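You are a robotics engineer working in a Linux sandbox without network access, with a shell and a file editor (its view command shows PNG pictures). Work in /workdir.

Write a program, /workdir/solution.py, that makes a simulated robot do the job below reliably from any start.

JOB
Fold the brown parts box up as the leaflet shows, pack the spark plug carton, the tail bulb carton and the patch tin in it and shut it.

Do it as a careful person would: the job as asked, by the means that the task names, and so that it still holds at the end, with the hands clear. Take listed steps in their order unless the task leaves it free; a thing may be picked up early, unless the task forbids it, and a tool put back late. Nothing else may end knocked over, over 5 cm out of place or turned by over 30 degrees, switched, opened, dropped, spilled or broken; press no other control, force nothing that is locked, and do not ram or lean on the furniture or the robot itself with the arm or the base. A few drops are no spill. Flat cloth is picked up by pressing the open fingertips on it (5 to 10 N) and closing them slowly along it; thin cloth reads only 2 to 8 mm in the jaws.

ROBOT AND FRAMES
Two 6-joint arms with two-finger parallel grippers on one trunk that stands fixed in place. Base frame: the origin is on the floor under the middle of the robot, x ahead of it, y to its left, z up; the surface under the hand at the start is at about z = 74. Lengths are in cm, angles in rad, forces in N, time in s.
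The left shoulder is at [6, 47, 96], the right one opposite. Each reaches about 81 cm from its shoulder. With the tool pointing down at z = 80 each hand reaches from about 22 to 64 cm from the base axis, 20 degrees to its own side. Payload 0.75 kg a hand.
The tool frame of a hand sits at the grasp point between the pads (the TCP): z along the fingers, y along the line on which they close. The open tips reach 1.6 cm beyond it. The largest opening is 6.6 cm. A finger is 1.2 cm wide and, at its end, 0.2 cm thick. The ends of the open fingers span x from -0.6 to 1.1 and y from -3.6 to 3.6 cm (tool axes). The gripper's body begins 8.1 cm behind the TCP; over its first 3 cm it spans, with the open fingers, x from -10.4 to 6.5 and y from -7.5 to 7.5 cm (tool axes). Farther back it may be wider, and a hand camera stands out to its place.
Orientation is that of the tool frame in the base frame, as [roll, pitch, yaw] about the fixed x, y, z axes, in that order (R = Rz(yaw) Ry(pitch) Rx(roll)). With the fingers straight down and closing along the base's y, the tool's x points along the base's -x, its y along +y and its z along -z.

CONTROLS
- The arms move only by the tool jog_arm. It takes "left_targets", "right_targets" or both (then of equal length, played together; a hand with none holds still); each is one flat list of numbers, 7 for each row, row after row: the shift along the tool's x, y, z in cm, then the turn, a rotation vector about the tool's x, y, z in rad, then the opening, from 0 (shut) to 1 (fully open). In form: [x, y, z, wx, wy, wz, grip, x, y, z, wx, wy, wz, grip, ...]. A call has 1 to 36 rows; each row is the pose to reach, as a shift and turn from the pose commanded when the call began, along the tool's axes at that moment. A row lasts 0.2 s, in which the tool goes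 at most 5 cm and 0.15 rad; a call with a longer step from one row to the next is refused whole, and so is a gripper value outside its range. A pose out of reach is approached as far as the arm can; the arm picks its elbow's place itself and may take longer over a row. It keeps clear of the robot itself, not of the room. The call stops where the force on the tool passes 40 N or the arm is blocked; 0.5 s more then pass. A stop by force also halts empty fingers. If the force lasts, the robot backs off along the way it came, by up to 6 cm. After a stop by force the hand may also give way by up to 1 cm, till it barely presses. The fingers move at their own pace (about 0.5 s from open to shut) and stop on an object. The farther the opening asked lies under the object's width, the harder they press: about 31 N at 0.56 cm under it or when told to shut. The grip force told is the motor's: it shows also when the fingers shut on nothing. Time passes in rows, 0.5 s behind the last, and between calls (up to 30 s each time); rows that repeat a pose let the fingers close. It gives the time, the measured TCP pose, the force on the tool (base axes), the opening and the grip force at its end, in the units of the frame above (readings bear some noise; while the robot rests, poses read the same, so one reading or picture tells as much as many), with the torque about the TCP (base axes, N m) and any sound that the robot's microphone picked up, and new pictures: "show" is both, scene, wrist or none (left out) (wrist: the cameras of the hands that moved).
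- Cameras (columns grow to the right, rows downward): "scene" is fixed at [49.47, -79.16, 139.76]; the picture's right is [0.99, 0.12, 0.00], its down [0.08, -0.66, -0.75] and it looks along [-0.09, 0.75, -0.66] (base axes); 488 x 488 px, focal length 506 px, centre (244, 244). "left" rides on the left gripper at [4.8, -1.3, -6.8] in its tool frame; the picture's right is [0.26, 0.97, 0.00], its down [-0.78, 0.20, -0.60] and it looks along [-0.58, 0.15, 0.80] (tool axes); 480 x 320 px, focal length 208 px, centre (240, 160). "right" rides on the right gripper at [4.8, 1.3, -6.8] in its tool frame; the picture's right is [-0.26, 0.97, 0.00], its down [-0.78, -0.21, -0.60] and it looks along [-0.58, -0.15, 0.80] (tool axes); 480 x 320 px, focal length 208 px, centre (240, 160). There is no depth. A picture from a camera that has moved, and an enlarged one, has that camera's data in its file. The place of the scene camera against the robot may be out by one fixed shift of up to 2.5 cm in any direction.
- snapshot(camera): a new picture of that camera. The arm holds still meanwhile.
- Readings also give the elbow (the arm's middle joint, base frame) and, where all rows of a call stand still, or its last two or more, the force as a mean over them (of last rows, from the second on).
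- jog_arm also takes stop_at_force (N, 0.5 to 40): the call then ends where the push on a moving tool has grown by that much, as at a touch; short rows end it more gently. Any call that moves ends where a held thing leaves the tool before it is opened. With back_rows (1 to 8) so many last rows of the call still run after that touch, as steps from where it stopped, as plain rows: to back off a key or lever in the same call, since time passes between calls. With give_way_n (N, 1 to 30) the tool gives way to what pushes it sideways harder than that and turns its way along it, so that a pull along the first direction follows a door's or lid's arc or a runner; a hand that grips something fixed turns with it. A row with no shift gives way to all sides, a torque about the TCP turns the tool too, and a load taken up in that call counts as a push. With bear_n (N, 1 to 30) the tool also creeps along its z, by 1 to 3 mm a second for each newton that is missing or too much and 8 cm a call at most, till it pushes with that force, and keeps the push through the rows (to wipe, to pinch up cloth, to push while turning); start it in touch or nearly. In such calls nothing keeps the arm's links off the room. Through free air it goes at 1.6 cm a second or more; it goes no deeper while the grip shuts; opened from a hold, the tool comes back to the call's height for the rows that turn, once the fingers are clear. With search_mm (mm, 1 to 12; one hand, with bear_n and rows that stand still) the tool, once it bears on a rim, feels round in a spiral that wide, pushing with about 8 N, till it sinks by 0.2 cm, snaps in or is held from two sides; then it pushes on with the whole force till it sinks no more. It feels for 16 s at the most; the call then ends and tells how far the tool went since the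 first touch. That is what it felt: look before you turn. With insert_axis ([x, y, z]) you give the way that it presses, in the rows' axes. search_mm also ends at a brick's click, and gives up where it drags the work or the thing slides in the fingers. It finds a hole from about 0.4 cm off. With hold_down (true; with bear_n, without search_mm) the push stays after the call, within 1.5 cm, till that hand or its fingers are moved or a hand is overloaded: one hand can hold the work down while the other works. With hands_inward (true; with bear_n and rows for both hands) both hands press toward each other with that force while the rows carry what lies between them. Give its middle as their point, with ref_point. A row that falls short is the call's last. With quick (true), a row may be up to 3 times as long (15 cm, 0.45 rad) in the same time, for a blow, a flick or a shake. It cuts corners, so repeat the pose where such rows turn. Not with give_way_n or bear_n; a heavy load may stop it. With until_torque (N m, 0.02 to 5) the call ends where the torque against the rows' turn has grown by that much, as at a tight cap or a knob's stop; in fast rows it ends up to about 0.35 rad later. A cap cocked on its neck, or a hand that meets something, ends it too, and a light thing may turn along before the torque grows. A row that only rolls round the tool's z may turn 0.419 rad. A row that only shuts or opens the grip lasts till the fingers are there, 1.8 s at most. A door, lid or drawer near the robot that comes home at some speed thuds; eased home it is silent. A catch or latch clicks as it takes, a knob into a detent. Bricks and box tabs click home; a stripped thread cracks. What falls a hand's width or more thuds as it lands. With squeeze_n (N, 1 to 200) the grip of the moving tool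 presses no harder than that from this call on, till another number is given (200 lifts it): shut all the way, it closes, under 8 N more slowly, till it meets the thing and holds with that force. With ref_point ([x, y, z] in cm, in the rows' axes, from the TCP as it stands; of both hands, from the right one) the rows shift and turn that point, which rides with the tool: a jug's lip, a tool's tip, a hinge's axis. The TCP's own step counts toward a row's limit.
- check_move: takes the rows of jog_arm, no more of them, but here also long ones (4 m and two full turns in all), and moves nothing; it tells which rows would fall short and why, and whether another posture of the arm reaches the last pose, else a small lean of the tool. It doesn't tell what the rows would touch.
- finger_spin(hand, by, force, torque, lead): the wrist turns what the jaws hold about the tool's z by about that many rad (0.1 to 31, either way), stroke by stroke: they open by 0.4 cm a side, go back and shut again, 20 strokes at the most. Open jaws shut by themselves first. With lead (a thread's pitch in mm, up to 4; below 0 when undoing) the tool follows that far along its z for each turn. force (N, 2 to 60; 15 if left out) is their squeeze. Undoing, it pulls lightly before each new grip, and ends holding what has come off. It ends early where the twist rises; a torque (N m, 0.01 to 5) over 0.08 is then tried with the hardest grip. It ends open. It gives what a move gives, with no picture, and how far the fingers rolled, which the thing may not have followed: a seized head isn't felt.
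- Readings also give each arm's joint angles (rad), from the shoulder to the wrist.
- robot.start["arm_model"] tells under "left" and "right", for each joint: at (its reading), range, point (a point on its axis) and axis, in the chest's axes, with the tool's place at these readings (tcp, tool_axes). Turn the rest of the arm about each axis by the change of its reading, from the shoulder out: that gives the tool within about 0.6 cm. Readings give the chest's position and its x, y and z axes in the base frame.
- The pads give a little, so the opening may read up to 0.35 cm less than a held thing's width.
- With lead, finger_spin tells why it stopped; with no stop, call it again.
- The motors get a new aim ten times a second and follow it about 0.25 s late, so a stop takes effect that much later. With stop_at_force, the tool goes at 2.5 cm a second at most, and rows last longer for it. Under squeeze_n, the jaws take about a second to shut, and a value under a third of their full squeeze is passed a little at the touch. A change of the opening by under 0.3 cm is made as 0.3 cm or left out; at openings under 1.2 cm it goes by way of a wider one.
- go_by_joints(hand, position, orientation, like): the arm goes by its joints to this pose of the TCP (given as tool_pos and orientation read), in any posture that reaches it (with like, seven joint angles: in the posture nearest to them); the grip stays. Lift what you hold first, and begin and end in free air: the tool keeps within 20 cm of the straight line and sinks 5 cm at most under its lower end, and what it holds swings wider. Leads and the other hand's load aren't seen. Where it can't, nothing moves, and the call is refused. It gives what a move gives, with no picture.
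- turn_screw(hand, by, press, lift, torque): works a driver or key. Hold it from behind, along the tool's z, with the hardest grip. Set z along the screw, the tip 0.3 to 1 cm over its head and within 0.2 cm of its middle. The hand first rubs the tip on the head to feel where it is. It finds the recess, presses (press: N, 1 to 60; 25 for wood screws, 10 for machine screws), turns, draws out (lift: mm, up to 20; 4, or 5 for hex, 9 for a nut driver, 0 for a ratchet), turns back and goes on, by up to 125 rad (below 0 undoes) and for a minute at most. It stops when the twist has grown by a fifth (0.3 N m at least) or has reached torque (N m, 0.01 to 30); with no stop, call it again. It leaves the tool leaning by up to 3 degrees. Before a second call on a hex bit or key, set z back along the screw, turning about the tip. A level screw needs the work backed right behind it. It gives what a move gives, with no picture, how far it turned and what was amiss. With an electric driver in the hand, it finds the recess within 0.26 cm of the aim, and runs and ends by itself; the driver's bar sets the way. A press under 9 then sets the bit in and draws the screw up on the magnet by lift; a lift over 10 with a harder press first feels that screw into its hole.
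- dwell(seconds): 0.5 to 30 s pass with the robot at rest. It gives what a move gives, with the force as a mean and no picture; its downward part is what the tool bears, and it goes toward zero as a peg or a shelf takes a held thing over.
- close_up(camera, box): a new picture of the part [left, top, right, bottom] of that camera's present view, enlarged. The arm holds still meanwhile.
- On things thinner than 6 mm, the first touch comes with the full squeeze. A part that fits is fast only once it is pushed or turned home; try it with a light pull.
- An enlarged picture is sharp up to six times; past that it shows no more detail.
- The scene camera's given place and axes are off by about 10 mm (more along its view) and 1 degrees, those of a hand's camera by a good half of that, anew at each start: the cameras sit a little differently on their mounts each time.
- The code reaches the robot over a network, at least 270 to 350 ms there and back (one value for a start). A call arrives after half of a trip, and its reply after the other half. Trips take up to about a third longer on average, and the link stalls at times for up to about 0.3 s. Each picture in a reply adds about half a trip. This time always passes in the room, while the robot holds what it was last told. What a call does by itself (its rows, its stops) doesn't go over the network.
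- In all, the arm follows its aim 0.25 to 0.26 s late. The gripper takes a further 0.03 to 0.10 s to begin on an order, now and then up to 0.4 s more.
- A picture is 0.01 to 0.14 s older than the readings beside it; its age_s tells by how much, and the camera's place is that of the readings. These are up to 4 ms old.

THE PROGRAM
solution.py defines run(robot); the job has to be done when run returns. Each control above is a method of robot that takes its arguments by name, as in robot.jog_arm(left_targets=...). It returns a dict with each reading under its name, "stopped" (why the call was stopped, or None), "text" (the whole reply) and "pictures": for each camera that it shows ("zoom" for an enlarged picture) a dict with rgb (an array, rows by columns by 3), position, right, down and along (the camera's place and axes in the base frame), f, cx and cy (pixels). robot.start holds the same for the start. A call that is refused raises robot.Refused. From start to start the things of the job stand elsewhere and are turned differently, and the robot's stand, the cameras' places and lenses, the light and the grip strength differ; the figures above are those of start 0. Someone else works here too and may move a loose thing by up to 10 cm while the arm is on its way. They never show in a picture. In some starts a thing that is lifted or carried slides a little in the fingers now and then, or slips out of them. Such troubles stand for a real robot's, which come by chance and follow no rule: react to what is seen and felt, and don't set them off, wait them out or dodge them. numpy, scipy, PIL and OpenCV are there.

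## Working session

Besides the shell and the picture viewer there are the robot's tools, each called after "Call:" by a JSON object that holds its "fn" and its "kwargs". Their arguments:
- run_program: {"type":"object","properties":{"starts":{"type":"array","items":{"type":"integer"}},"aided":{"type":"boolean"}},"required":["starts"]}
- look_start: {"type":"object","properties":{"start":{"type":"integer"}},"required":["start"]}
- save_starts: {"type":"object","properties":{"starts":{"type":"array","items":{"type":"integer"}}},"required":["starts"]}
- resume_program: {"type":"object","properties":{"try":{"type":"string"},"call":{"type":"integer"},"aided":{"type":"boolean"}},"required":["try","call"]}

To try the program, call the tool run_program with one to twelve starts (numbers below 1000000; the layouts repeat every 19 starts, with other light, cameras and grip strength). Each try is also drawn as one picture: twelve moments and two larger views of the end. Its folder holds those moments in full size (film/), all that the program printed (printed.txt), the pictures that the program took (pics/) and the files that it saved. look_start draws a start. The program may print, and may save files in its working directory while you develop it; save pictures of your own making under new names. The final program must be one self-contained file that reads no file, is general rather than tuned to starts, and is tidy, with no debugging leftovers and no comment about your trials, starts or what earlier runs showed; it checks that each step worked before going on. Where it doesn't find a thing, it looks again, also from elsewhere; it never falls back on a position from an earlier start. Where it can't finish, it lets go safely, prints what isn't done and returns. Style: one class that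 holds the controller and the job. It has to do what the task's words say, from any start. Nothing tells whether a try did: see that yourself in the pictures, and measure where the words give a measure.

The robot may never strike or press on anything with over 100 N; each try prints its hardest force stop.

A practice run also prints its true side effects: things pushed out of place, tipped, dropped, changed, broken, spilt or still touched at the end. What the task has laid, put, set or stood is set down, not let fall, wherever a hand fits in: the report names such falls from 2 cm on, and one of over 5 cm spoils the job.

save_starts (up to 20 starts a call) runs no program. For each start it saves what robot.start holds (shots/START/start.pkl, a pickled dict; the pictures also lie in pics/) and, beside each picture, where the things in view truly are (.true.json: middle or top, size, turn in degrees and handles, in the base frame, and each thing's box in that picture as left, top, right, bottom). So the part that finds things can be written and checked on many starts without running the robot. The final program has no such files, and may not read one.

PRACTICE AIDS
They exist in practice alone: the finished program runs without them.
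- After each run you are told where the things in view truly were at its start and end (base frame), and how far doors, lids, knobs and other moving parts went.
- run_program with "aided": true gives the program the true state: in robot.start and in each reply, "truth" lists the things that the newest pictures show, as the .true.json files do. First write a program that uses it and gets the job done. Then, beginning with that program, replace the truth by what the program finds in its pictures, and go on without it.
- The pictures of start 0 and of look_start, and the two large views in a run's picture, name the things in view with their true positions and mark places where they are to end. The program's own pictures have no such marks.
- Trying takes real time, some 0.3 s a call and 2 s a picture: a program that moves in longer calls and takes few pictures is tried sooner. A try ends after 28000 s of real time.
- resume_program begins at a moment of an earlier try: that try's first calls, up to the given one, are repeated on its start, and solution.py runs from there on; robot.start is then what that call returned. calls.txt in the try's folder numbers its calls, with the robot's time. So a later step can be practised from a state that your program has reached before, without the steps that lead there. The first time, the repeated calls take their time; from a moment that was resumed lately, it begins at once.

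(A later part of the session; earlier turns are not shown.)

Call:
{"fn": "run_program", "kwargs": {"starts": [812,813,814,815,816,817,818,819,820,821,822,823]}}

```text
start 812: the program ran to its end; ended at 1888 s after 755 calls; force stops 1, the hardest at 40 N; side effects: none; picture: runs/122_start812/film.png
truly, at the start (base frame, cm): brown parts box middle [40.9, -0.2, 74.1], turned 28.0 degrees; spark plug carton middle [39.9, 37.3, 75.2], turned -7.0 degrees; brown parts box inside top [40.8, -0.1, 74.3], turned 28.0 degrees; tail bulb carton middle [51.5, 30.6, 75.3], turned -46.0 degrees; patch tin middle [48.3, -29.0, 75.0], turned 89.0 degrees; brown parts box right lid wing middle [41.3, 22.9, 74.1], turned to 0.0 degrees (shut 90.0, open 0.0); brown parts box lid flap middle [27.3, 25.6, 74.1], turned to 0.0 degrees (shut 90.0, open 0.0); brown parts box lid middle [31.6, 17.4, 74.1], turned to -0.0 degrees (shut 90.0, open 0.0); brown parts box right back ear middle [47.0, 14.5, 74.1], turned to 0.0 degrees (shut 90.0, open 0.0); brown parts box back wall middle [36.1, 8.8, 74.1], turned to -0.0 degrees (shut 90.0, open 0.0); brown parts box left lid wing middle [21.6, 12.5, 74.1], turned to 0.0 degrees (shut 90.0, open 0.0); brown parts box left side middle [30.1, -5.9, 74.1], turned to 0.0 degrees (shut 90.0, open 0.0); brown parts box left back ear middle [25.4, 3.1, 74.1], turned to 0.0 degrees (shut 90.0, open 0.0); brown parts box left front ear middle [34.8, -15.0, 74.1], turned to -0.0 degrees (shut 90.0, open 0.0); brown parts box right side middle [51.7, 5.5, 74.1], turned to -0.0 degrees (shut 90.0, open 0.0); brown parts box front wall middle [45.6, -9.3, 74.1], turned to -0.0 degrees (shut 90.0, open 0.0)
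truly, at the end (base frame, cm): brown parts box middle [41.2, -0.4, 74.1], turned 0.0 degrees; brown parts box left back ear middle [34.3, 6.9, 76.7], turned to 89.6 degrees (shut 90.0, open 0.0)
truly, parts that move: brown parts box right lid wing turns from 90 (shut) to 0 (open) degrees: 0 at the start, 0 to 160.4 on the way, 95.3 at the end; brown parts box lid flap turns from 90 (shut) to 0 (open) degrees: 0 at the start, 0 to 107.9 on the way, 87 at the end; brown parts box lid turns from 90 (shut) to 0 (open) degrees: -0 at the start, -0.7 to 93.1 on the way, 93.1 at the end; brown parts box right back ear turns from 90 (shut) to 0 (open) degrees: 0 at the start, -26.6 to 151 on the way, 89.6 at the end; brown parts box back wall turns from 90 (shut) to 0 (open) degrees: -0 at the start, -1.7 to 90.5 on the way, 89.5 at the end; brown parts box left lid wing turns from 90 (shut) to 0 (open) degrees: 0 at the start, 0 to 165.3 on the way, 97.5 at the end; brown parts box left side turns from 90 (shut) to 0 (open) degrees: 0 at the start, 0 to 149.3 on the way, 89.8 at the end; brown parts box left back ear turns from 90 (shut) to 0 (open) degrees: 0 at the start, -38.5 to 152 on the way, 89.6 at the end
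The box is folded, packed and shut.

start 813: the program ran to its end; ended at 1970 s after 799 calls; force stops 0; side effects: none; picture: runs/122_start813/film.png
truly, at the start (base frame, cm): brown parts box middle [39.9, 0.5, 74.1], turned -163.0 degrees; spark plug carton middle [39.3, 38.8, 75.2], turned 155.0 degrees; brown parts box inside top [39.9, 0.3, 74.3], turned -163.0 degrees; tail bulb carton middle [35.6, 28.6, 75.3], turned 108.0 degrees; patch tin middle [30.5, -37.9, 75.0], turned 158.0 degrees; brown parts box right back ear middle [31.2, -12.8, 74.1], turned to 0.0 degrees (shut 90.0, open 0.0); brown parts box inner wall middle [35.2, 15.7, 74.1], turned to -0.0 degrees (shut 90.0, open 0.0); brown parts box right lid wing middle [35.1, -22.2, 74.1], turned to 0.0 degrees (shut 90.0, open 0.0); brown parts box back wall middle [42.9, -9.3, 74.1], turned to -0.0 degrees (shut 90.0, open 0.0); brown parts box right side middle [28.2, -3.1, 74.1], turned to 0.0 degrees (shut 90.0, open 0.0); brown parts box wall top middle [36.0, 13.0, 74.1], turned to -0.0 degrees (shut 90.0, open 0.0); brown parts box left front ear middle [48.5, 13.8, 74.1], turned to -0.0 degrees (shut 90.0, open 0.0); brown parts box lid middle [45.7, -18.6, 74.1], turned to 0.0 degrees (shut 90.0, open 0.0); brown parts box front wall middle [36.9, 10.2, 74.1], turned to -0.0 degrees (shut 90.0, open 0.0); brown parts box lid flap middle [48.4, -27.4, 74.1], turned to 0.0 degrees (shut 90.0, open 0.0); brown parts box right front ear middle [25.2, 6.7, 74.1], turned to -0.0 degrees (shut 90.0, open 0.0)
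truly, at the end (base frame, cm): brown parts box wall top middle [40.8, 7.8, 79.3], turned to 81.3 degrees (shut 90.0, open 0.0)
truly, parts that move: brown parts box right back ear turns from 90 (shut) to 0 (open) degrees: 0 at the start, -36.2 to 150.9 on the way, 89.6 at the end; brown parts box inner wall turns from 90 (shut) to 0 (open) degrees: -0 at the start, -0 to 108.3 on the way, 97.8 at the end; brown parts box right lid wing turns from 90 (shut) to 0 (open) degrees: 0 at the start, 0 to 159.3 on the way, 92.9 at the end; brown parts box back wall turns from 90 (shut) to 0 (open) degrees: -0 at the start, -1.5 to 90.5 on the way, 89.5 at the end; brown parts box right side turns from 90 (shut) to 0 (open) degrees: 0 at the start, 0 to 148.8 on the way, 89.9 at the end; brown parts box wall top turns from 90 (shut) to 0 (open) degrees: -0 at the start, -0 to 97.4 on the way, 81.3 at the end; brown parts box left front ear turns from 90 (shut) to 0 (open) degrees: -0 at the start, -25.3 to 150.1 on the way, 89.6 at the end; brown parts box lid turns from 90 (shut) to 0 (open) degrees: 0 at the start, -0.9 to 93.2 on the way, 93.2 at the end
The box is folded, packed and shut.

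start 814: the program ran to its end; ended at 2212 s after 894 calls; force stops 0; side effects: none; picture: runs/122_start814/film.png
truly, at the start (base frame, cm): brown parts box middle [44.5, 13.0, 74.1], turned 140.0 degrees; spark plug carton middle [65.4, 31.8, 75.2], turned -155.0 degrees; brown parts box inside top [44.4, 12.9, 74.3], turned 140.0 degrees; tail bulb carton middle [61.4, 39.3, 75.3], turned -46.0 degrees; patch tin middle [58.2, -23.3, 75.0], turned 128.0 degrees; brown parts box right front ear middle [41.6, 28.7, 74.1], turned to -0.0 degrees (shut 90.0, open 0.0); brown parts box right side middle [35.1, 20.8, 74.1], turned to 0.0 degrees (shut 90.0, open 0.0); brown parts box lid middle [31.8, -2.3, 74.1], turned to -0.0 degrees (shut 90.0, open 0.0); brown parts box left lid wing middle [40.2, -9.7, 74.1], turned to 0.0 degrees (shut 90.0, open 0.0); brown parts box lid flap middle [25.9, -9.5, 74.1], turned to 0.0 degrees (shut 90.0, open 0.0); brown parts box front wall middle [51.0, 20.9, 74.1], turned to -0.0 degrees (shut 90.0, open 0.0); brown parts box wall top middle [52.8, 23.1, 74.1], turned to -0.0 degrees (shut 90.0, open 0.0); brown parts box back wall middle [38.0, 5.1, 74.1], turned to -0.0 degrees (shut 90.0, open 0.0); brown parts box inner wall middle [54.7, 25.3, 74.1], turned to -0.0 degrees (shut 90.0, open 0.0); brown parts box left back ear middle [47.4, -2.6, 74.1], turned to 0.0 degrees (shut 90.0, open 0.0); brown parts box right lid wing middle [23.0, 4.5, 74.1], turned to 0.0 degrees (shut 90.0, open 0.0)
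truly, at the end (base frame, cm): brown parts box middle [40.6, 0.2, 74.1], turned 179.0 degrees; brown parts box wall top middle [40.7, 7.5, 79.3], turned to 81.2 degrees (shut 90.0, open 0.0); brown parts box front wall middle [40.7, 7.9, 76.7], turned to 89.5 degrees (shut 90.0, open 0.0); brown parts box lid flap middle [40.7, 6.8, 76.9], turned to 89.4 degrees (shut 90.0, open 0.0); brown parts box right side middle [31.0, 0.3, 76.7], turned to 89.2 degrees (shut 90.0, open 0.0); brown parts box right lid wing middle [31.5, 0.1, 77.2], turned to 90.6 degrees (shut 90.0, open 0.0); brown parts box lid middle [40.6, -0.3, 79.1], turned to 90.8 degrees (shut 90.0, open 0.0); brown parts box right back ear middle [33.7, -7.1, 76.7], turned to 89.6 degrees (shut 90.0, open 0.0)
truly, parts that move: brown parts box right front ear turns from 90 (shut) to 0 (open) degrees: -0 at the start, -36 to 151.6 on the way, 89.6 at the end; brown parts box right side turns from 90 (shut) to 0 (open) degrees: 0 at the start, 0 to 147.9 on the way, 89.2 at the end; brown parts box lid turns from 90 (shut) to 0 (open) degrees: -0 at the start, -0.5 to 90.8 on the way, 90.8 at the end; brown parts box left lid wing turns from 90 (shut) to 0 (open) degrees: 0 at the start, 0 to 159.6 on the way, 93.9 at the end; brown parts box lid flap turns from 90 (shut) to 0 (open) degrees: 0 at the start, 0 to 109 on the way, 89.4 at the end; brown parts box front wall turns from 90 (shut) to 0 (open) degrees: -0 at the start, -3.2 to 90.6 on the way, 89.5 at the end; brown parts box wall top turns from 90 (shut) to 0 (open) degrees: -0 at the start, -0 to 97.5 on the way, 81.2 at the end; brown parts box back wall turns from 90 (shut) to 0 (open) degrees: -0 at the start, -2 to 90.5 on the way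, 90 at the end
The box is folded, packed and shut.

start 815: the program ran to its end; ended at 1973 s after 760 calls; force stops 0; side effects: none; picture: runs/122_start815/film.png
truly, at the start (base frame, cm): brown parts box middle [39.6, 4.1, 74.1], turned -160.0 degrees; spark plug carton middle [32.5, 31.2, 75.2], turned 96.0 degrees; brown parts box inside top [39.6, 4.0, 74.3], turned -160.0 degrees; tail bulb carton middle [46.8, 35.1, 75.3], turned -47.0 degrees; patch tin middle [33.7, -30.9, 75.0], turned 126.0 degrees; brown parts box inner wall middle [34.3, 19.2, 74.1], turned to -0.0 degrees (shut 90.0, open 0.0); brown parts box wall top middle [35.2, 16.5, 74.1], turned to -0.0 degrees (shut 90.0, open 0.0); brown parts box left front ear middle [47.7, 17.9, 74.1], turned to -0.0 degrees (shut 90.0, open 0.0); brown parts box front wall middle [36.2, 13.8, 74.1], turned to -0.0 degrees (shut 90.0, open 0.0); brown parts box left side middle [51.1, 8.2, 74.1], turned to 0.0 degrees (shut 90.0, open 0.0); brown parts box right front ear middle [24.7, 9.7, 74.1], turned to -0.0 degrees (shut 90.0, open 0.0); brown parts box right back ear middle [31.5, -9.5, 74.1], turned to 0.0 degrees (shut 90.0, open 0.0); brown parts box right side middle [28.1, 0.1, 74.1], turned to 0.0 degrees (shut 90.0, open 0.0); brown parts box right lid wing middle [35.8, -18.7, 74.1], turned to 0.0 degrees (shut 90.0, open 0.0); brown parts box back wall middle [43.0, -5.5, 74.1], turned to -0.0 degrees (shut 90.0, open 0.0); brown parts box left back ear middle [54.5, -1.4, 74.1], turned to 0.0 degrees (shut 90.0, open 0.0)
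truly, at the end (base frame, cm): brown parts box middle [40.7, 0.3, 74.1], turned -180.0 degrees; brown parts box wall top middle [40.7, 7.6, 79.3], turned to 82.7 degrees (shut 90.0, open 0.0)
truly, parts that move: brown parts box inner wall turns from 90 (shut) to 0 (open) degrees: -0 at the start, -1.1 to 106.4 on the way, 96.4 at the end; brown parts box wall top turns from 90 (shut) to 0 (open) degrees: -0 at the start, -0.1 to 97.5 on the way, 82.7 at the end; brown parts box left front ear turns from 90 (shut) to 0 (open) degrees: -0 at the start, -27.8 to 149.5 on the way, 89.6 at the end; brown parts box front wall turns from 90 (shut) to 0 (open) degrees: -0 at the start, -3 to 90.5 on the way, 89.5 at the end; brown parts box left side turns from 90 (shut) to 0 (open) degrees: 0 at the start, 0 to 146.3 on the way, 89.7 at the end; brown parts box right front ear turns from 90 (shut) to 0 (open) degrees: -0 at the start, -47.1 to 151.7 on the way, 89.6 at the end; brown parts box right back ear turns from 90 (shut) to 0 (open) degrees: 0 at the start, -47 to 152.2 on the way, 89.5 at the end; brown parts box right side turns from 90 (shut) to 0 (open) degrees: 0 at the start, 0 to 151.6 on the way, 90 at the end
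The box is folded, packed and shut.

start 816: the program ran to its end; ended at 1956 s after 773 calls; force stops 1, the hardest at 40 N; side effects: none; picture: runs/122_start816/film.png
truly, at the start (base frame, cm): brown parts box middle [45.6, 20.7, 74.1], turned 167.0 degrees; spark plug carton middle [69.8, 33.7, 75.2], turned -106.0 degrees; brown parts box inside top [45.6, 20.6, 74.3], turned 167.0 degrees; tail bulb carton middle [50.7, 45.6, 75.3], turned -37.0 degrees; patch tin middle [47.0, -32.1, 75.0], turned -114.0 degrees; brown parts box lid flap middle [39.1, -7.7, 74.1], turned to 0.0 degrees (shut 90.0, open 0.0); brown parts box lid middle [41.2, 1.3, 74.1], turned to -0.0 degrees (shut 90.0, open 0.0); brown parts box right lid wing middle [30.3, 3.5, 74.1], turned to 0.0 degrees (shut 90.0, open 0.0); brown parts box right front ear middle [36.0, 33.4, 74.1], turned to -0.0 degrees (shut 90.0, open 0.0); brown parts box right side middle [33.7, 23.4, 74.1], turned to -0.0 degrees (shut 90.0, open 0.0); brown parts box back wall middle [43.3, 10.8, 74.1], turned to -0.0 degrees (shut 90.0, open 0.0); brown parts box right back ear middle [31.5, 13.5, 74.1], turned to 0.0 degrees (shut 90.0, open 0.0); brown parts box left lid wing middle [52.0, -1.5, 74.1], turned to 0.0 degrees (shut 90.0, open 0.0); brown parts box front wall middle [47.9, 30.7, 74.1], turned to -0.0 degrees (shut 90.0, open 0.0); brown parts box wall top middle [48.5, 33.5, 74.1], turned to -0.0 degrees (shut 90.0, open 0.0); brown parts box inner wall middle [49.1, 36.3, 74.1], turned to -0.0 degrees (shut 90.0, open 0.0)
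truly, at the end (base frame, cm): brown parts box middle [40.6, -0.5, 74.1], turned 179.0 degrees; brown parts box wall top middle [40.7, 6.9, 79.3], turned to 85.9 degrees (shut 90.0, open 0.0); brown parts box front wall middle [40.7, 7.2, 76.7], turned to 89.5 degrees (shut 90.0, open 0.0); brown parts box lid flap middle [40.7, 6.1, 76.6], turned to 88.1 degrees (shut 90.0, open 0.0); brown parts box right side middle [31.0, -0.4, 76.7], turned to 89.6 degrees (shut 90.0, open 0.0); brown parts box right lid wing middle [31.4, -0.6, 77.0], turned to 90.0 degrees (shut 90.0, open 0.0); brown parts box lid middle [40.6, -1.0, 79.0], turned to 92.1 degrees (shut 90.0, open 0.0); brown parts box right back ear middle [33.8, -7.8, 76.7], turned to 89.6 degrees (shut 90.0, open 0.0)
truly, parts that move: brown parts box lid flap turns from 90 (shut) to 0 (open) degrees: 0 at the start, 0 to 109.5 on the way, 88.1 at the end; brown parts box lid turns from 90 (shut) to 0 (open) degrees: -0 at the start, -0.5 to 92.1 on the way, 92.1 at the end; brown parts box right lid wing turns from 90 (shut) to 0 (open) degrees: 0 at the start, 0 to 151.6 on the way, 90 at the end; brown parts box right front ear turns from 90 (shut) to 0 (open) degrees: -0 at the start, -37.8 to 151.2 on the way, 89.6 at the end; brown parts box right side turns from 90 (shut) to 0 (open) degrees: -0 at the start, -0 to 149.2 on the way, 89.6 at the end; brown parts box back wall turns from 90 (shut) to 0 (open) degrees: -0 at the start, -1.5 to 90.5 on the way, 90 at the end; brown parts box right back ear turns from 90 (shut) to 0 (open) degrees: 0 at the start, -37.7 to 152.2 on the way, 89.6 at the end; brown parts box left lid wing turns from 90 (shut) to 0 (open) degrees: 0 at the start, 0 to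 160.1 on the way, 95 at the end
The box is folded, packed and shut.

start 817: the program ran to its end; ended at 2078 s after 829 calls; force stops 1, the hardest at 40 N; side effects: none; picture: runs/122_start817/film.png
truly, at the start (base frame, cm): brown parts box middle [41.0, 0.5, 74.1], turned 140.0 degrees; spark plug carton middle [34.9, 30.4, 75.2], turned -156.0 degrees; brown parts box inside top [40.9, 0.3, 74.3], turned 140.0 degrees; tail bulb carton middle [50.9, 29.5, 75.3], turned -24.0 degrees; patch tin middle [48.5, -41.0, 75.0], turned -18.0 degrees; brown parts box right front ear middle [38.1, 16.1, 74.1], turned to -0.0 degrees (shut 90.0, open 0.0); brown parts box right side middle [31.6, 8.3, 74.1], turned to 0.0 degrees (shut 90.0, open 0.0); brown parts box back wall middle [34.4, -7.4, 74.1], turned to -0.0 degrees (shut 90.0, open 0.0); brown parts box lid middle [28.2, -14.9, 74.1], turned to -0.0 degrees (shut 90.0, open 0.0); brown parts box right lid wing middle [19.5, -8.0, 74.1], turned to 0.0 degrees (shut 90.0, open 0.0); brown parts box right back ear middle [25.1, 0.4, 74.1], turned to 0.0 degrees (shut 90.0, open 0.0); brown parts box lid flap middle [22.3, -22.0, 74.1], turned to 0.0 degrees (shut 90.0, open 0.0); brown parts box front wall middle [47.5, 8.3, 74.1], turned to -0.0 degrees (shut 90.0, open 0.0); brown parts box left lid wing middle [36.6, -22.2, 74.1], turned to 0.0 degrees (shut 90.0, open 0.0); brown parts box wall top middle [49.4, 10.5, 74.1], turned to -0.0 degrees (shut 90.0, open 0.0); brown parts box left back ear middle [43.9, -15.2, 74.1], turned to 0.0 degrees (shut 90.0, open 0.0)
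truly, at the end (base frame, cm): brown parts box middle [40.9, 0.6, 74.1], turned 180.0 degrees; brown parts box right front ear middle [34.2, 8.0, 76.7], turned to 89.6 degrees (shut 90.0, open 0.0); brown parts box wall top middle [40.9, 8.0, 79.3], turned to 80.0 degrees (shut 90.0, open 0.0)
truly, parts that move: brown parts box right front ear turns from 90 (shut) to 0 (open) degrees: -0 at the start, -42.8 to 151.5 on the way, 89.6 at the end; brown parts box right side turns from 90 (shut) to 0 (open) degrees: 0 at the start, 0 to 150.6 on the way, 89.9 at the end; brown parts box back wall turns from 90 (shut) to 0 (open) degrees: -0 at the start, -2.4 to 90.5 on the way, 87.7 at the end; brown parts box lid turns from 90 (shut) to 0 (open) degrees: -0 at the start, -0.6 to 94.2 on the way, 94.2 at the end; brown parts box right lid wing turns from 90 (shut) to 0 (open) degrees: 0 at the start, 0 to 157.5 on the way, 92.1 at the end; brown parts box right back ear turns from 90 (shut) to 0 (open) degrees: 0 at the start, -42.8 to 152 on the way, 89.5 at the end; brown parts box lid flap turns from 90 (shut) to 0 (open) degrees: 0 at the start, 0 to 105.9 on the way, 85.6 at the end; brown parts box front wall turns from 90 (shut) to 0 (open) degrees: -0 at the start, -2.1 to 90.5 on the way, 89.5 at the end
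The box is folded, packed and shut.

start 818: the program ran to its end; ended at 1750 s after 698 calls; force stops 0; side effects: none; picture: runs/122_start818/film.png
truly, at the start (base frame, cm): brown parts box middle [41.2, -0.1, 74.1], turned 144.0 degrees; spark plug carton middle [30.3, 32.7, 75.2], turned -140.0 degrees; brown parts box inside top [41.1, -0.2, 74.3], turned 144.0 degrees; tail bulb carton middle [44.2, 29.4, 75.3], turned 157.0 degrees; patch tin middle [42.1, -42.8, 75.0], turned -33.0 degrees; brown parts box right front ear middle [37.5, 15.4, 74.1], turned to -0.0 degrees (shut 90.0, open 0.0); brown parts box right back ear middle [25.4, -1.0, 74.1], turned to 0.0 degrees (shut 90.0, open 0.0); brown parts box right lid wing middle [20.2, -9.8, 74.1], turned to 0.0 degrees (shut 90.0, open 0.0); brown parts box back wall middle [35.2, -8.3, 74.1], turned to -0.0 degrees (shut 90.0, open 0.0); brown parts box lid middle [29.4, -16.1, 74.1], turned to -0.0 degrees (shut 90.0, open 0.0); brown parts box right side middle [31.4, 7.2, 74.1], turned to 0.0 degrees (shut 90.0, open 0.0); brown parts box inner wall middle [50.7, 12.8, 74.1], turned to -0.0 degrees (shut 90.0, open 0.0); brown parts box wall top middle [49.0, 10.5, 74.1], turned to -0.0 degrees (shut 90.0, open 0.0); brown parts box front wall middle [47.3, 8.2, 74.1], turned to -0.0 degrees (shut 90.0, open 0.0); brown parts box lid flap middle [23.9, -23.6, 74.1], turned to 0.0 degrees (shut 90.0, open 0.0); brown parts box left lid wing middle [38.2, -23.0, 74.1], turned to 0.0 degrees (shut 90.0, open 0.0)
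truly, at the end (base frame, cm): brown parts box middle [40.5, -0.4, 74.1], turned 179.0 degrees
truly, parts that move: brown parts box right front ear turns from 90 (shut) to 0 (open) degrees: -0 at the start, -45 to 152.1 on the way, 89.6 at the end; brown parts box right back ear turns from 90 (shut) to 0 (open) degrees: 0 at the start, -45 to 151.5 on the way, 89.5 at the end; brown parts box right lid wing turns from 90 (shut) to 0 (open) degrees: 0 at the start, 0 to 159.8 on the way, 93.1 at the end; brown parts box back wall turns from 90 (shut) to 0 (open) degrees: -0 at the start, -1.9 to 90.5 on the way, 87.7 at the end; brown parts box lid turns from 90 (shut) to 0 (open) degrees: -0 at the start, -0.6 to 94.1 on the way, 94.1 at the end; brown parts box right side turns from 90 (shut) to 0 (open) degrees: 0 at the start, 0 to 151 on the way, 89.9 at the end; brown parts box inner wall turns from 90 (shut) to 0 (open) degrees: -0 at the start, -0 to 107.9 on the way, 96.6 at the end; brown parts box wall top turns from 90 (shut) to 0 (open) degrees: -0 at the start, -0.1 to 97.2 on the way, 82.5 at the end
The box is folded, packed and shut.

start 819: the program ran to its end; ended at 2082 s after 807 calls; force stops 0; side effects: none; picture: runs/122_start819/film.png
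truly, at the start (base frame, cm): brown parts box middle [46.4, 1.6, 74.1], turned 13.0 degrees; spark plug carton middle [28.2, 33.7, 75.2], turned 90.0 degrees; brown parts box inside top [46.3, 1.7, 74.3], turned 13.0 degrees; tail bulb carton middle [45.5, 43.5, 75.3], turned -152.0 degrees; patch tin middle [27.2, -21.5, 75.0], turned 177.0 degrees; brown parts box left side middle [34.5, -1.2, 74.1], turned to 0.0 degrees (shut 90.0, open 0.0); brown parts box lid flap middle [39.8, 30.0, 74.1], turned to 0.0 degrees (shut 90.0, open 0.0); brown parts box left front ear middle [36.8, -11.2, 74.1], turned to -0.0 degrees (shut 90.0, open 0.0); brown parts box left back ear middle [32.2, 8.7, 74.1], turned to 0.0 degrees (shut 90.0, open 0.0); brown parts box lid middle [41.9, 21.0, 74.1], turned to 0.0 degrees (shut 90.0, open 0.0); brown parts box right lid wing middle [52.7, 23.8, 74.1], turned to 0.0 degrees (shut 90.0, open 0.0); brown parts box front wall middle [48.7, -8.4, 74.1], turned to -0.0 degrees (shut 90.0, open 0.0); brown parts box back wall middle [44.1, 11.5, 74.1], turned to -0.0 degrees (shut 90.0, open 0.0); brown parts box wall top middle [49.4, -11.2, 74.1], turned to -0.0 degrees (shut 90.0, open 0.0); brown parts box left lid wing middle [30.9, 18.8, 74.1], turned to 0.0 degrees (shut 90.0, open 0.0); brown parts box inner wall middle [50.0, -14.0, 74.1], turned to -0.0 degrees (shut 90.0, open 0.0)
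truly, at the end (base frame, cm): brown parts box wall top middle [41.5, -8.5, 79.3], turned to 86.4 degrees (shut 90.0, open 0.0)
truly, parts that move: brown parts box left side turns from 90 (shut) to 0 (open) degrees: 0 at the start, 0 to 147.2 on the way, 89.4 at the end; brown parts box lid flap turns from 90 (shut) to 0 (open) degrees: 0 at the start, 0 to 132.9 on the way, 86.9 at the end; brown parts box left front ear turns from 90 (shut) to 0 (open) degrees: -0 at the start, -29.2 to 151.5 on the way, 89.6 at the end; brown parts box left back ear turns from 90 (shut) to 0 (open) degrees: 0 at the start, -29.2 to 151 on the way, 89.4 at the end; brown parts box lid turns from 90 (shut) to 0 (open) degrees: 0 at the start, -1.3 to 92.9 on the way, 92.9 at the end; brown parts box right lid wing turns from 90 (shut) to 0 (open) degrees: 0 at the start, 0 to 159.8 on the way, 94.6 at the end; brown parts box front wall turns from 90 (shut) to 0 (open) degrees: -0 at the start, -2 to 90.6 on the way, 89.4 at the end; brown parts box back wall turns from 90 (shut) to 0 (open) degrees: -0 at the start, -2 to 90.5 on the way, 87.8 at the end
The box is folded, packed and shut.

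start 820: the program ran to its end; ended at 1795 s after 688 calls; force stops 0; side effects: none; picture: runs/122_start820/film.png
truly, at the start (base frame, cm): brown parts box middle [45.1, 3.0, 74.1], turned -168.0 degrees; spark plug carton middle [37.4, 37.3, 75.2], turned -154.0 degrees; brown parts box inside top [45.2, 2.8, 74.3], turned -168.0 degrees; tail bulb carton middle [46.9, 32.6, 75.3], turned -95.0 degrees; patch tin middle [31.0, -23.9, 75.0], turned 3.0 degrees; brown parts box inner wall middle [41.9, 18.6, 74.1], turned to -0.0 degrees (shut 90.0, open 0.0); brown parts box wall top middle [42.5, 15.8, 74.1], turned to -0.0 degrees (shut 90.0, open 0.0); brown parts box front wall middle [43.1, 13.0, 74.1], turned to -0.0 degrees (shut 90.0, open 0.0); brown parts box left front ear middle [55.0, 15.5, 74.1], turned to -0.0 degrees (shut 90.0, open 0.0); brown parts box right front ear middle [31.1, 10.6, 74.1], turned to -0.0 degrees (shut 90.0, open 0.0); brown parts box right back ear middle [35.2, -9.4, 74.1], turned to 0.0 degrees (shut 90.0, open 0.0); brown parts box right side middle [33.2, 0.5, 74.1], turned to 0.0 degrees (shut 90.0, open 0.0); brown parts box right lid wing middle [38.3, -19.1, 74.1], turned to 0.0 degrees (shut 90.0, open 0.0); brown parts box left side middle [57.1, 5.4, 74.1], turned to 0.0 degrees (shut 90.0, open 0.0); brown parts box back wall middle [47.2, -7.0, 74.1], turned to -0.0 degrees (shut 90.0, open 0.0); brown parts box lid middle [49.1, -16.6, 74.1], turned to 0.0 degrees (shut 90.0, open 0.0)
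truly, at the end (base frame, cm): brown parts box middle [40.8, 0.5, 74.1], turned 180.0 degrees; brown parts box wall top middle [40.8, 7.8, 79.3], turned to 84.6 degrees (shut 90.0, open 0.0); brown parts box front wall middle [40.8, 8.2, 76.7], turned to 89.5 degrees (shut 90.0, open 0.0)
truly, parts that move: brown parts box inner wall turns from 90 (shut) to 0 (open) degrees: -0 at the start, -1.2 to 107.2 on the way, 94.6 at the end; brown parts box wall top turns from 90 (shut) to 0 (open) degrees: -0 at the start, -0 to 97.6 on the way, 84.6 at the end; brown parts box front wall turns from 90 (shut) to 0 (open) degrees: -0 at the start, -2.6 to 90.5 on the way, 89.5 at the end; brown parts box left front ear turns from 90 (shut) to 0 (open) degrees: -0 at the start, -27.9 to 151 on the way, 89.6 at the end; brown parts box right front ear turns from 90 (shut) to 0 (open) degrees: -0 at the start, -43.5 to 151.8 on the way, 89.6 at the end; brown parts box right back ear turns from 90 (shut) to 0 (open) degrees: 0 at the start, -43.5 to 152 on the way, 89.5 at the end; brown parts box right side turns from 90 (shut) to 0 (open) degrees: 0 at the start, 0 to 150.6 on the way, 89.9 at the end; brown parts box right lid wing turns from 90 (shut) to 0 (open) degrees: 0 at the start, 0 to 161.9 on the way, 94.8 at the end
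The box is folded, packed and shut.

start 821: the program ran to its end; ended at 2023 s after 801 calls; force stops 0; side effects: none; picture: runs/122_start821/film.png
truly, at the start (base frame, cm): brown parts box middle [46.8, 9.3, 74.1], turned 155.0 degrees; spark plug carton middle [33.9, 34.6, 75.2], turned 39.0 degrees; brown parts box inside top [46.8, 9.1, 74.3], turned 155.0 degrees; tail bulb carton middle [43.3, 35.3, 75.3], turned -34.0 degrees; patch tin middle [54.6, -27.5, 75.0], turned -180.0 degrees; brown parts box right front ear middle [40.1, 23.7, 74.1], turned to -0.0 degrees (shut 90.0, open 0.0); brown parts box inner wall middle [53.6, 23.8, 74.1], turned to -0.0 degrees (shut 90.0, open 0.0); brown parts box wall top middle [52.4, 21.2, 74.1], turned to -0.0 degrees (shut 90.0, open 0.0); brown parts box front wall middle [51.2, 18.6, 74.1], turned to -0.0 degrees (shut 90.0, open 0.0); brown parts box right lid wing middle [28.2, -4.4, 74.1], turned to 0.0 degrees (shut 90.0, open 0.0); brown parts box right side middle [35.8, 14.4, 74.1], turned to 0.0 degrees (shut 90.0, open 0.0); brown parts box right back ear middle [31.5, 5.2, 74.1], turned to 0.0 degrees (shut 90.0, open 0.0); brown parts box lid middle [38.4, -8.8, 74.1], turned to 0.0 degrees (shut 90.0, open 0.0); brown parts box back wall middle [42.5, 0.0, 74.1], turned to -0.0 degrees (shut 90.0, open 0.0); brown parts box lid flap middle [34.5, -17.2, 74.1], turned to 0.0 degrees (shut 90.0, open 0.0); brown parts box left front ear middle [62.2, 13.5, 74.1], turned to -0.0 degrees (shut 90.0, open 0.0)
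truly, at the end (base frame, cm): brown parts box wall top middle [40.2, 8.3, 79.3], turned to 79.4 degrees (shut 90.0, open 0.0); brown parts box front wall middle [40.2, 8.6, 76.7], turned to 89.5 degrees (shut 90.0, open 0.0)
truly, parts that move: brown parts box right front ear turns from 90 (shut) to 0 (open) degrees: -0 at the start, -29 to 151.7 on the way, 89.6 at the end; brown parts box inner wall turns from 90 (shut) to 0 (open) degrees: -0 at the start, -1.2 to 108.2 on the way, 99.7 at the end; brown parts box wall top turns from 90 (shut) to 0 (open) degrees: -0 at the start, -0 to 97.1 on the way, 79.4 at the end; brown parts box front wall turns from 90 (shut) to 0 (open) degrees: -0 at the start, -1.9 to 90.6 on the way, 89.5 at the end; brown parts box right lid wing turns from 90 (shut) to 0 (open) degrees: 0 at the start, 0 to 160.9 on the way, 94.4 at the end; brown parts box right side turns from 90 (shut) to 0 (open) degrees: 0 at the start, 0 to 147.1 on the way, 89.3 at the end; brown parts box right back ear turns from 90 (shut) to 0 (open) degrees: 0 at the start, -28.9 to 151.5 on the way, 89.8 at the end; brown parts box lid turns from 90 (shut) to 0 (open) degrees: 0 at the start, -1.6 to 90.8 on the way, 90.8 at the end
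The box is folded, packed and shut.

start 822: the program ran to its end; ended at 2062 s after 788 calls; force stops 0; side effects: none; picture: runs/122_start822/film.png
truly, at the start (base frame, cm): brown parts box middle [44.8, 17.2, 74.1], turned 150.0 degrees; spark plug carton middle [29.0, 36.7, 75.2], turned -131.0 degrees; brown parts box inside top [44.7, 17.0, 74.3], turned 150.0 degrees; tail bulb carton middle [54.2, 43.1, 75.3], turned -140.0 degrees; patch tin middle [48.5, -29.6, 75.0], turned -14.0 degrees; brown parts box lid middle [34.9, -0.1, 74.1], turned to 0.0 degrees (shut 90.0, open 0.0); brown parts box right lid wing middle [25.0, 5.2, 74.1], turned to 0.0 degrees (shut 90.0, open 0.0); brown parts box lid flap middle [30.2, -8.1, 74.1], turned to 0.0 degrees (shut 90.0, open 0.0); brown parts box back wall middle [39.7, 8.3, 74.1], turned to -0.0 degrees (shut 90.0, open 0.0); brown parts box right back ear middle [29.2, 14.5, 74.1], turned to 0.0 degrees (shut 90.0, open 0.0); brown parts box left lid wing middle [44.4, -5.9, 74.1], turned to 0.0 degrees (shut 90.0, open 0.0); brown parts box right front ear middle [39.4, 32.1, 74.1], turned to -0.0 degrees (shut 90.0, open 0.0); brown parts box right side middle [34.2, 23.3, 74.1], turned to 0.0 degrees (shut 90.0, open 0.0); brown parts box left back ear middle [50.3, 2.3, 74.1], turned to 0.0 degrees (shut 90.0, open 0.0); brown parts box front wall middle [49.9, 26.0, 74.1], turned to -0.0 degrees (shut 90.0, open 0.0); brown parts box wall top middle [51.4, 28.5, 74.1], turned to -0.0 degrees (shut 90.0, open 0.0)
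truly, at the end (base frame, cm): brown parts box middle [41.0, 0.4, 74.1], turned 180.0 degrees; brown parts box back wall middle [41.0, -7.3, 76.7], turned to 87.6 degrees (shut 90.0, open 0.0); brown parts box right side middle [31.3, 0.4, 76.7], turned to 89.7 degrees (shut 90.0, open 0.0); brown parts box lid middle [41.0, -0.3, 79.2], turned to 93.1 degrees (shut 90.0, open 0.0); brown parts box wall top middle [41.0, 7.8, 79.3], turned to 88.4 degrees (shut 90.0, open 0.0)
truly, parts that move: brown parts box lid turns from 90 (shut) to 0 (open) degrees: 0 at the start, -1 to 93.1 on the way, 93.1 at the end; brown parts box right lid wing turns from 90 (shut) to 0 (open) degrees: 0 at the start, 0 to 161.6 on the way, 94.6 at the end; brown parts box lid flap turns from 90 (shut) to 0 (open) degrees: 0 at the start, 0 to 110 on the way, 86.7 at the end; brown parts box back wall turns from 90 (shut) to 0 (open) degrees: -0 at the start, -1.9 to 90.5 on the way, 87.6 at the end; brown parts box right back ear turns from 90 (shut) to 0 (open) degrees: 0 at the start, -25.2 to 151.3 on the way, 89.4 at the end; brown parts box left lid wing turns from 90 (shut) to 0 (open) degrees: 0 at the start, 0 to 157.4 on the way, 89.9 at the end; brown parts box right front ear turns from 90 (shut) to 0 (open) degrees: -0 at the start, -25.3 to 151.8 on the way, 89.6 at the end; brown parts box right side turns from 90 (shut) to 0 (open) degrees: 0 at the start, 0 to 145.4 on the way, 89.7 at the end
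The box is folded, packed and shut.

start 823: the program ran to its end; ended at 1941 s after 762 calls; force stops 0; side effects: none; picture: runs/122_start823/film.png
truly, at the start (base frame, cm): brown parts box middle [47.3, 9.0, 74.1], turned 149.0 degrees; spark plug carton middle [37.5, 33.4, 75.2], turned 68.0 degrees; brown parts box inside top [47.2, 8.8, 74.3], turned 149.0 degrees; tail bulb carton middle [57.8, 36.1, 75.3], turned 88.0 degrees; patch tin middle [50.1, -28.6, 75.0], turned -137.0 degrees; brown parts box lid middle [37.2, -8.2, 74.1], turned to 0.0 degrees (shut 90.0, open 0.0); brown parts box right lid wing middle [27.4, -2.8, 74.1], turned to 0.0 degrees (shut 90.0, open 0.0); brown parts box lid flap middle [32.5, -16.2, 74.1], turned to 0.0 degrees (shut 90.0, open 0.0); brown parts box back wall middle [42.1, 0.2, 74.1], turned to -0.0 degrees (shut 90.0, open 0.0); brown parts box right back ear middle [31.6, 6.4, 74.1], turned to 0.0 degrees (shut 90.0, open 0.0); brown parts box left lid wing middle [46.6, -14.1, 74.1], turned to 0.0 degrees (shut 90.0, open 0.0); brown parts box left back ear middle [52.7, -6.0, 74.1], turned to 0.0 degrees (shut 90.0, open 0.0); brown parts box right side middle [36.8, 15.2, 74.1], turned to 0.0 degrees (shut 90.0, open 0.0); brown parts box right front ear middle [42.0, 24.0, 74.1], turned to -0.0 degrees (shut 90.0, open 0.0); brown parts box left side middle [57.8, 2.8, 74.1], turned to 0.0 degrees (shut 90.0, open 0.0); brown parts box front wall middle [52.5, 17.8, 74.1], turned to -0.0 degrees (shut 90.0, open 0.0)
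truly, at the end (base frame, cm): brown parts box middle [40.5, 1.2, 74.1], turned -179.0 degrees
truly, parts that move: brown parts box lid turns from 90 (shut) to 0 (open) degrees: 0 at the start, -0.4 to 90.5 on the way, 90.5 at the end; brown parts box right lid wing turns from 90 (shut) to 0 (open) degrees: 0 at the start, 0 to 161.6 on the way, 94.5 at the end; brown parts box lid flap turns from 90 (shut) to 0 (open) degrees: 0 at the start, 0 to 107.4 on the way, 89.7 at the end; brown parts box back wall turns from 90 (shut) to 0 (open) degrees: -0 at the start, -2.5 to 90.5 on the way, 89.9 at the end; brown parts box right back ear turns from 90 (shut) to 0 (open) degrees: 0 at the start, -38.3 to 150.5 on the way, 89.6 at the end; brown parts box left lid wing turns from 90 (shut) to 0 (open) degrees: 0 at the start, 0 to 157.4 on the way, 92.6 at the end; brown parts box left back ear turns from 90 (shut) to 0 (open) degrees: 0 at the start, -26.1 to 150.1 on the way, 90.1 at the end; brown parts box right side turns from 90 (shut) to 0 (open) degrees: 0 at the start, 0 to 149.4 on the way, 89.7 at the end
The box is folded, packed and shut.
```

```bash
cd /workdir && cmp solution.py sol_120.py && echo "solution.py = sol_120.py" && cat tools/ends.py && python3 tools/ends.py 122 /tmp/m.png && python3 -c "from PIL import Image; print(Image.open('/tmp/m.png').size)"
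```

```text
solution.py = sol_120.py
# ends.py RUNPREFIX out : for each try, the hand picture with the most of all three colours, and the last enlarged scene picture
import sys,glob,os,cv2,numpy as np
from PIL import Image,ImageDraw
tiles=[]
for r in sorted(glob.glob(f'/workdir/runs/{sys.argv[1]}_*')):
    fs=sorted((f for f in glob.glob(r+'/pics/*.png')),key=lambda f:int(os.path.basename(f).split('_')[0]))
    z=[f for f in fs if f.endswith('zoom.png')]
    def score(f):
        h,s,v=cv2.split(cv2.cvtColor(np.array(Image.open(f).convert('RGB')),cv2.COLOR_RGB2HSV))
        return min(((h>=a)&(h<=b)&(s>c)&(v>50)).sum() for a,b,c in((55,88,70),(100,120,110),(20,34,170)))
    late=z[-9:]; sc=[score(f) for f in late]; best=[f for f,s in zip(late,sc) if s>=.5*max(sc)][-1]
    for f in (best,z[-1]):
        im=Image.open(f).convert('RGB'); w,h=im.size; im=im.crop((w*.12,h*.15,w*.88,h*.91)).resize((262,262)); ImageDraw.Draw(im).text((2,2),r[-3:]+' '+os.path.basename(f),fill=(255,255,0)); tiles.append(im)
W=6; out=Image.new('RGB',(262*W,262*((len(tiles)+W-1)//W)))
for i,t in enumerate(tiles): out.paste(t,(262*(i%W),262*(i//W)))
out.save(sys.argv[2])
(1572, 1048)
```

View /tmp/m.png

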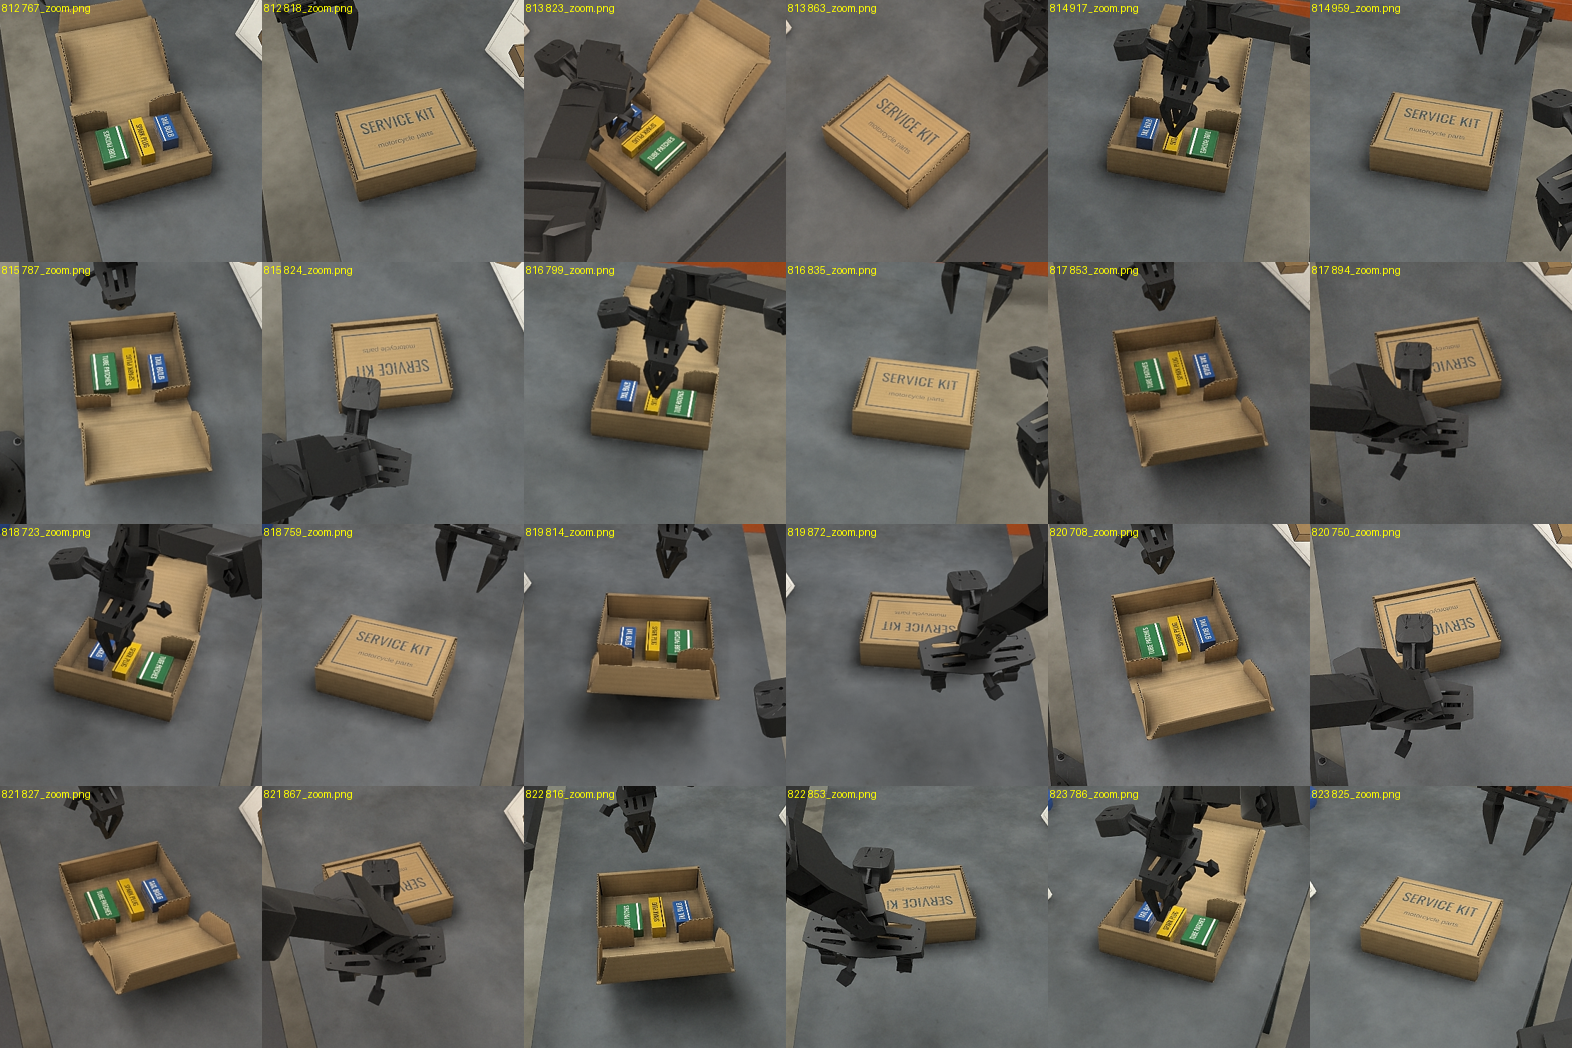

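```bash
cd /workdir && cmp solution.py sol_120.py && echo same && wc -l solution.py && python3 -m py_compile solution.py && echo compiles && grep -nE "open\(|pickle|truth|imwrite|np\.load|np\.save|\.save\(|^class |^def |^import|^from" solution.py; ls -dt /workdir/*/ | head -8
```

```text
same
1562 solution.py
compiles
7:import re
8:from collections import namedtuple
9:from contextlib import suppress
10:from types import SimpleNamespace as Record
12:import cv2
13:import numpy as np
14:from scipy.spatial.distance import cdist
15:from scipy.spatial.transform import Rotation
20:def vec(*values):
24:def rotation(vector):
28:def turn_between(start, end):
33:def about_y(angle):
38:def about_z(angle):
43:def polar(length, angle):
47:def bearing(vector):
51:def wrapped(angle, period=360):
76:def links(shoulder, q):
91:def posture(shoulder, pos, rot):
107:def at_ease(shoulder, pos, rot):
113:def own_weight(arm):
120:def body(arm, opening):
131:def tool_rot(heading, tilt=0, roll=0):
154:def blank_panels():
188:def panel_frames(pose, folds):
198:def rim_samples(spacing=.6):
214:def carried(way, start, end):
220:def on_lid(back, lid, along=LID, flap=0, down=0, out=0):
241:def estimate(residuals, spread, start=None, weight=1.0, rounds=3):
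253:def shifted(camera, error):
257:def camera_error(camera, other):
262:def project(view, camera, points):
268:def sight_lines(view, camera, pixels):
273:def look_up(image, pixels, outside=0):
278:def warmth(rgb):
282:def table_colour(picture):
294:def placed(frames, panels, points, moved=True):
298:def board_depths(frames, origin, lines):
314:def silhouette(view, camera, frames, whole=False):
333:def find_edges(view, camera, frames, reach):
354:def align(views, pose, folds, spreads, reaches):
385:def agreement(view, pose, folds, shifts):
397:def support(views, cameras, pose, folds):
412:def search(views, pose, folds, span, turn):
424:def fit_thing(view, thing, floor):
458:class Miss(Exception):
467:class BoxJob:
1561:def run(robot):
/workdir/__pycache__/
/workdir/runs/
/workdir/dev/
/workdir/src_120/
/workdir/src/
/workdir/tools/
/workdir/src_113/
/workdir/src_107/
```

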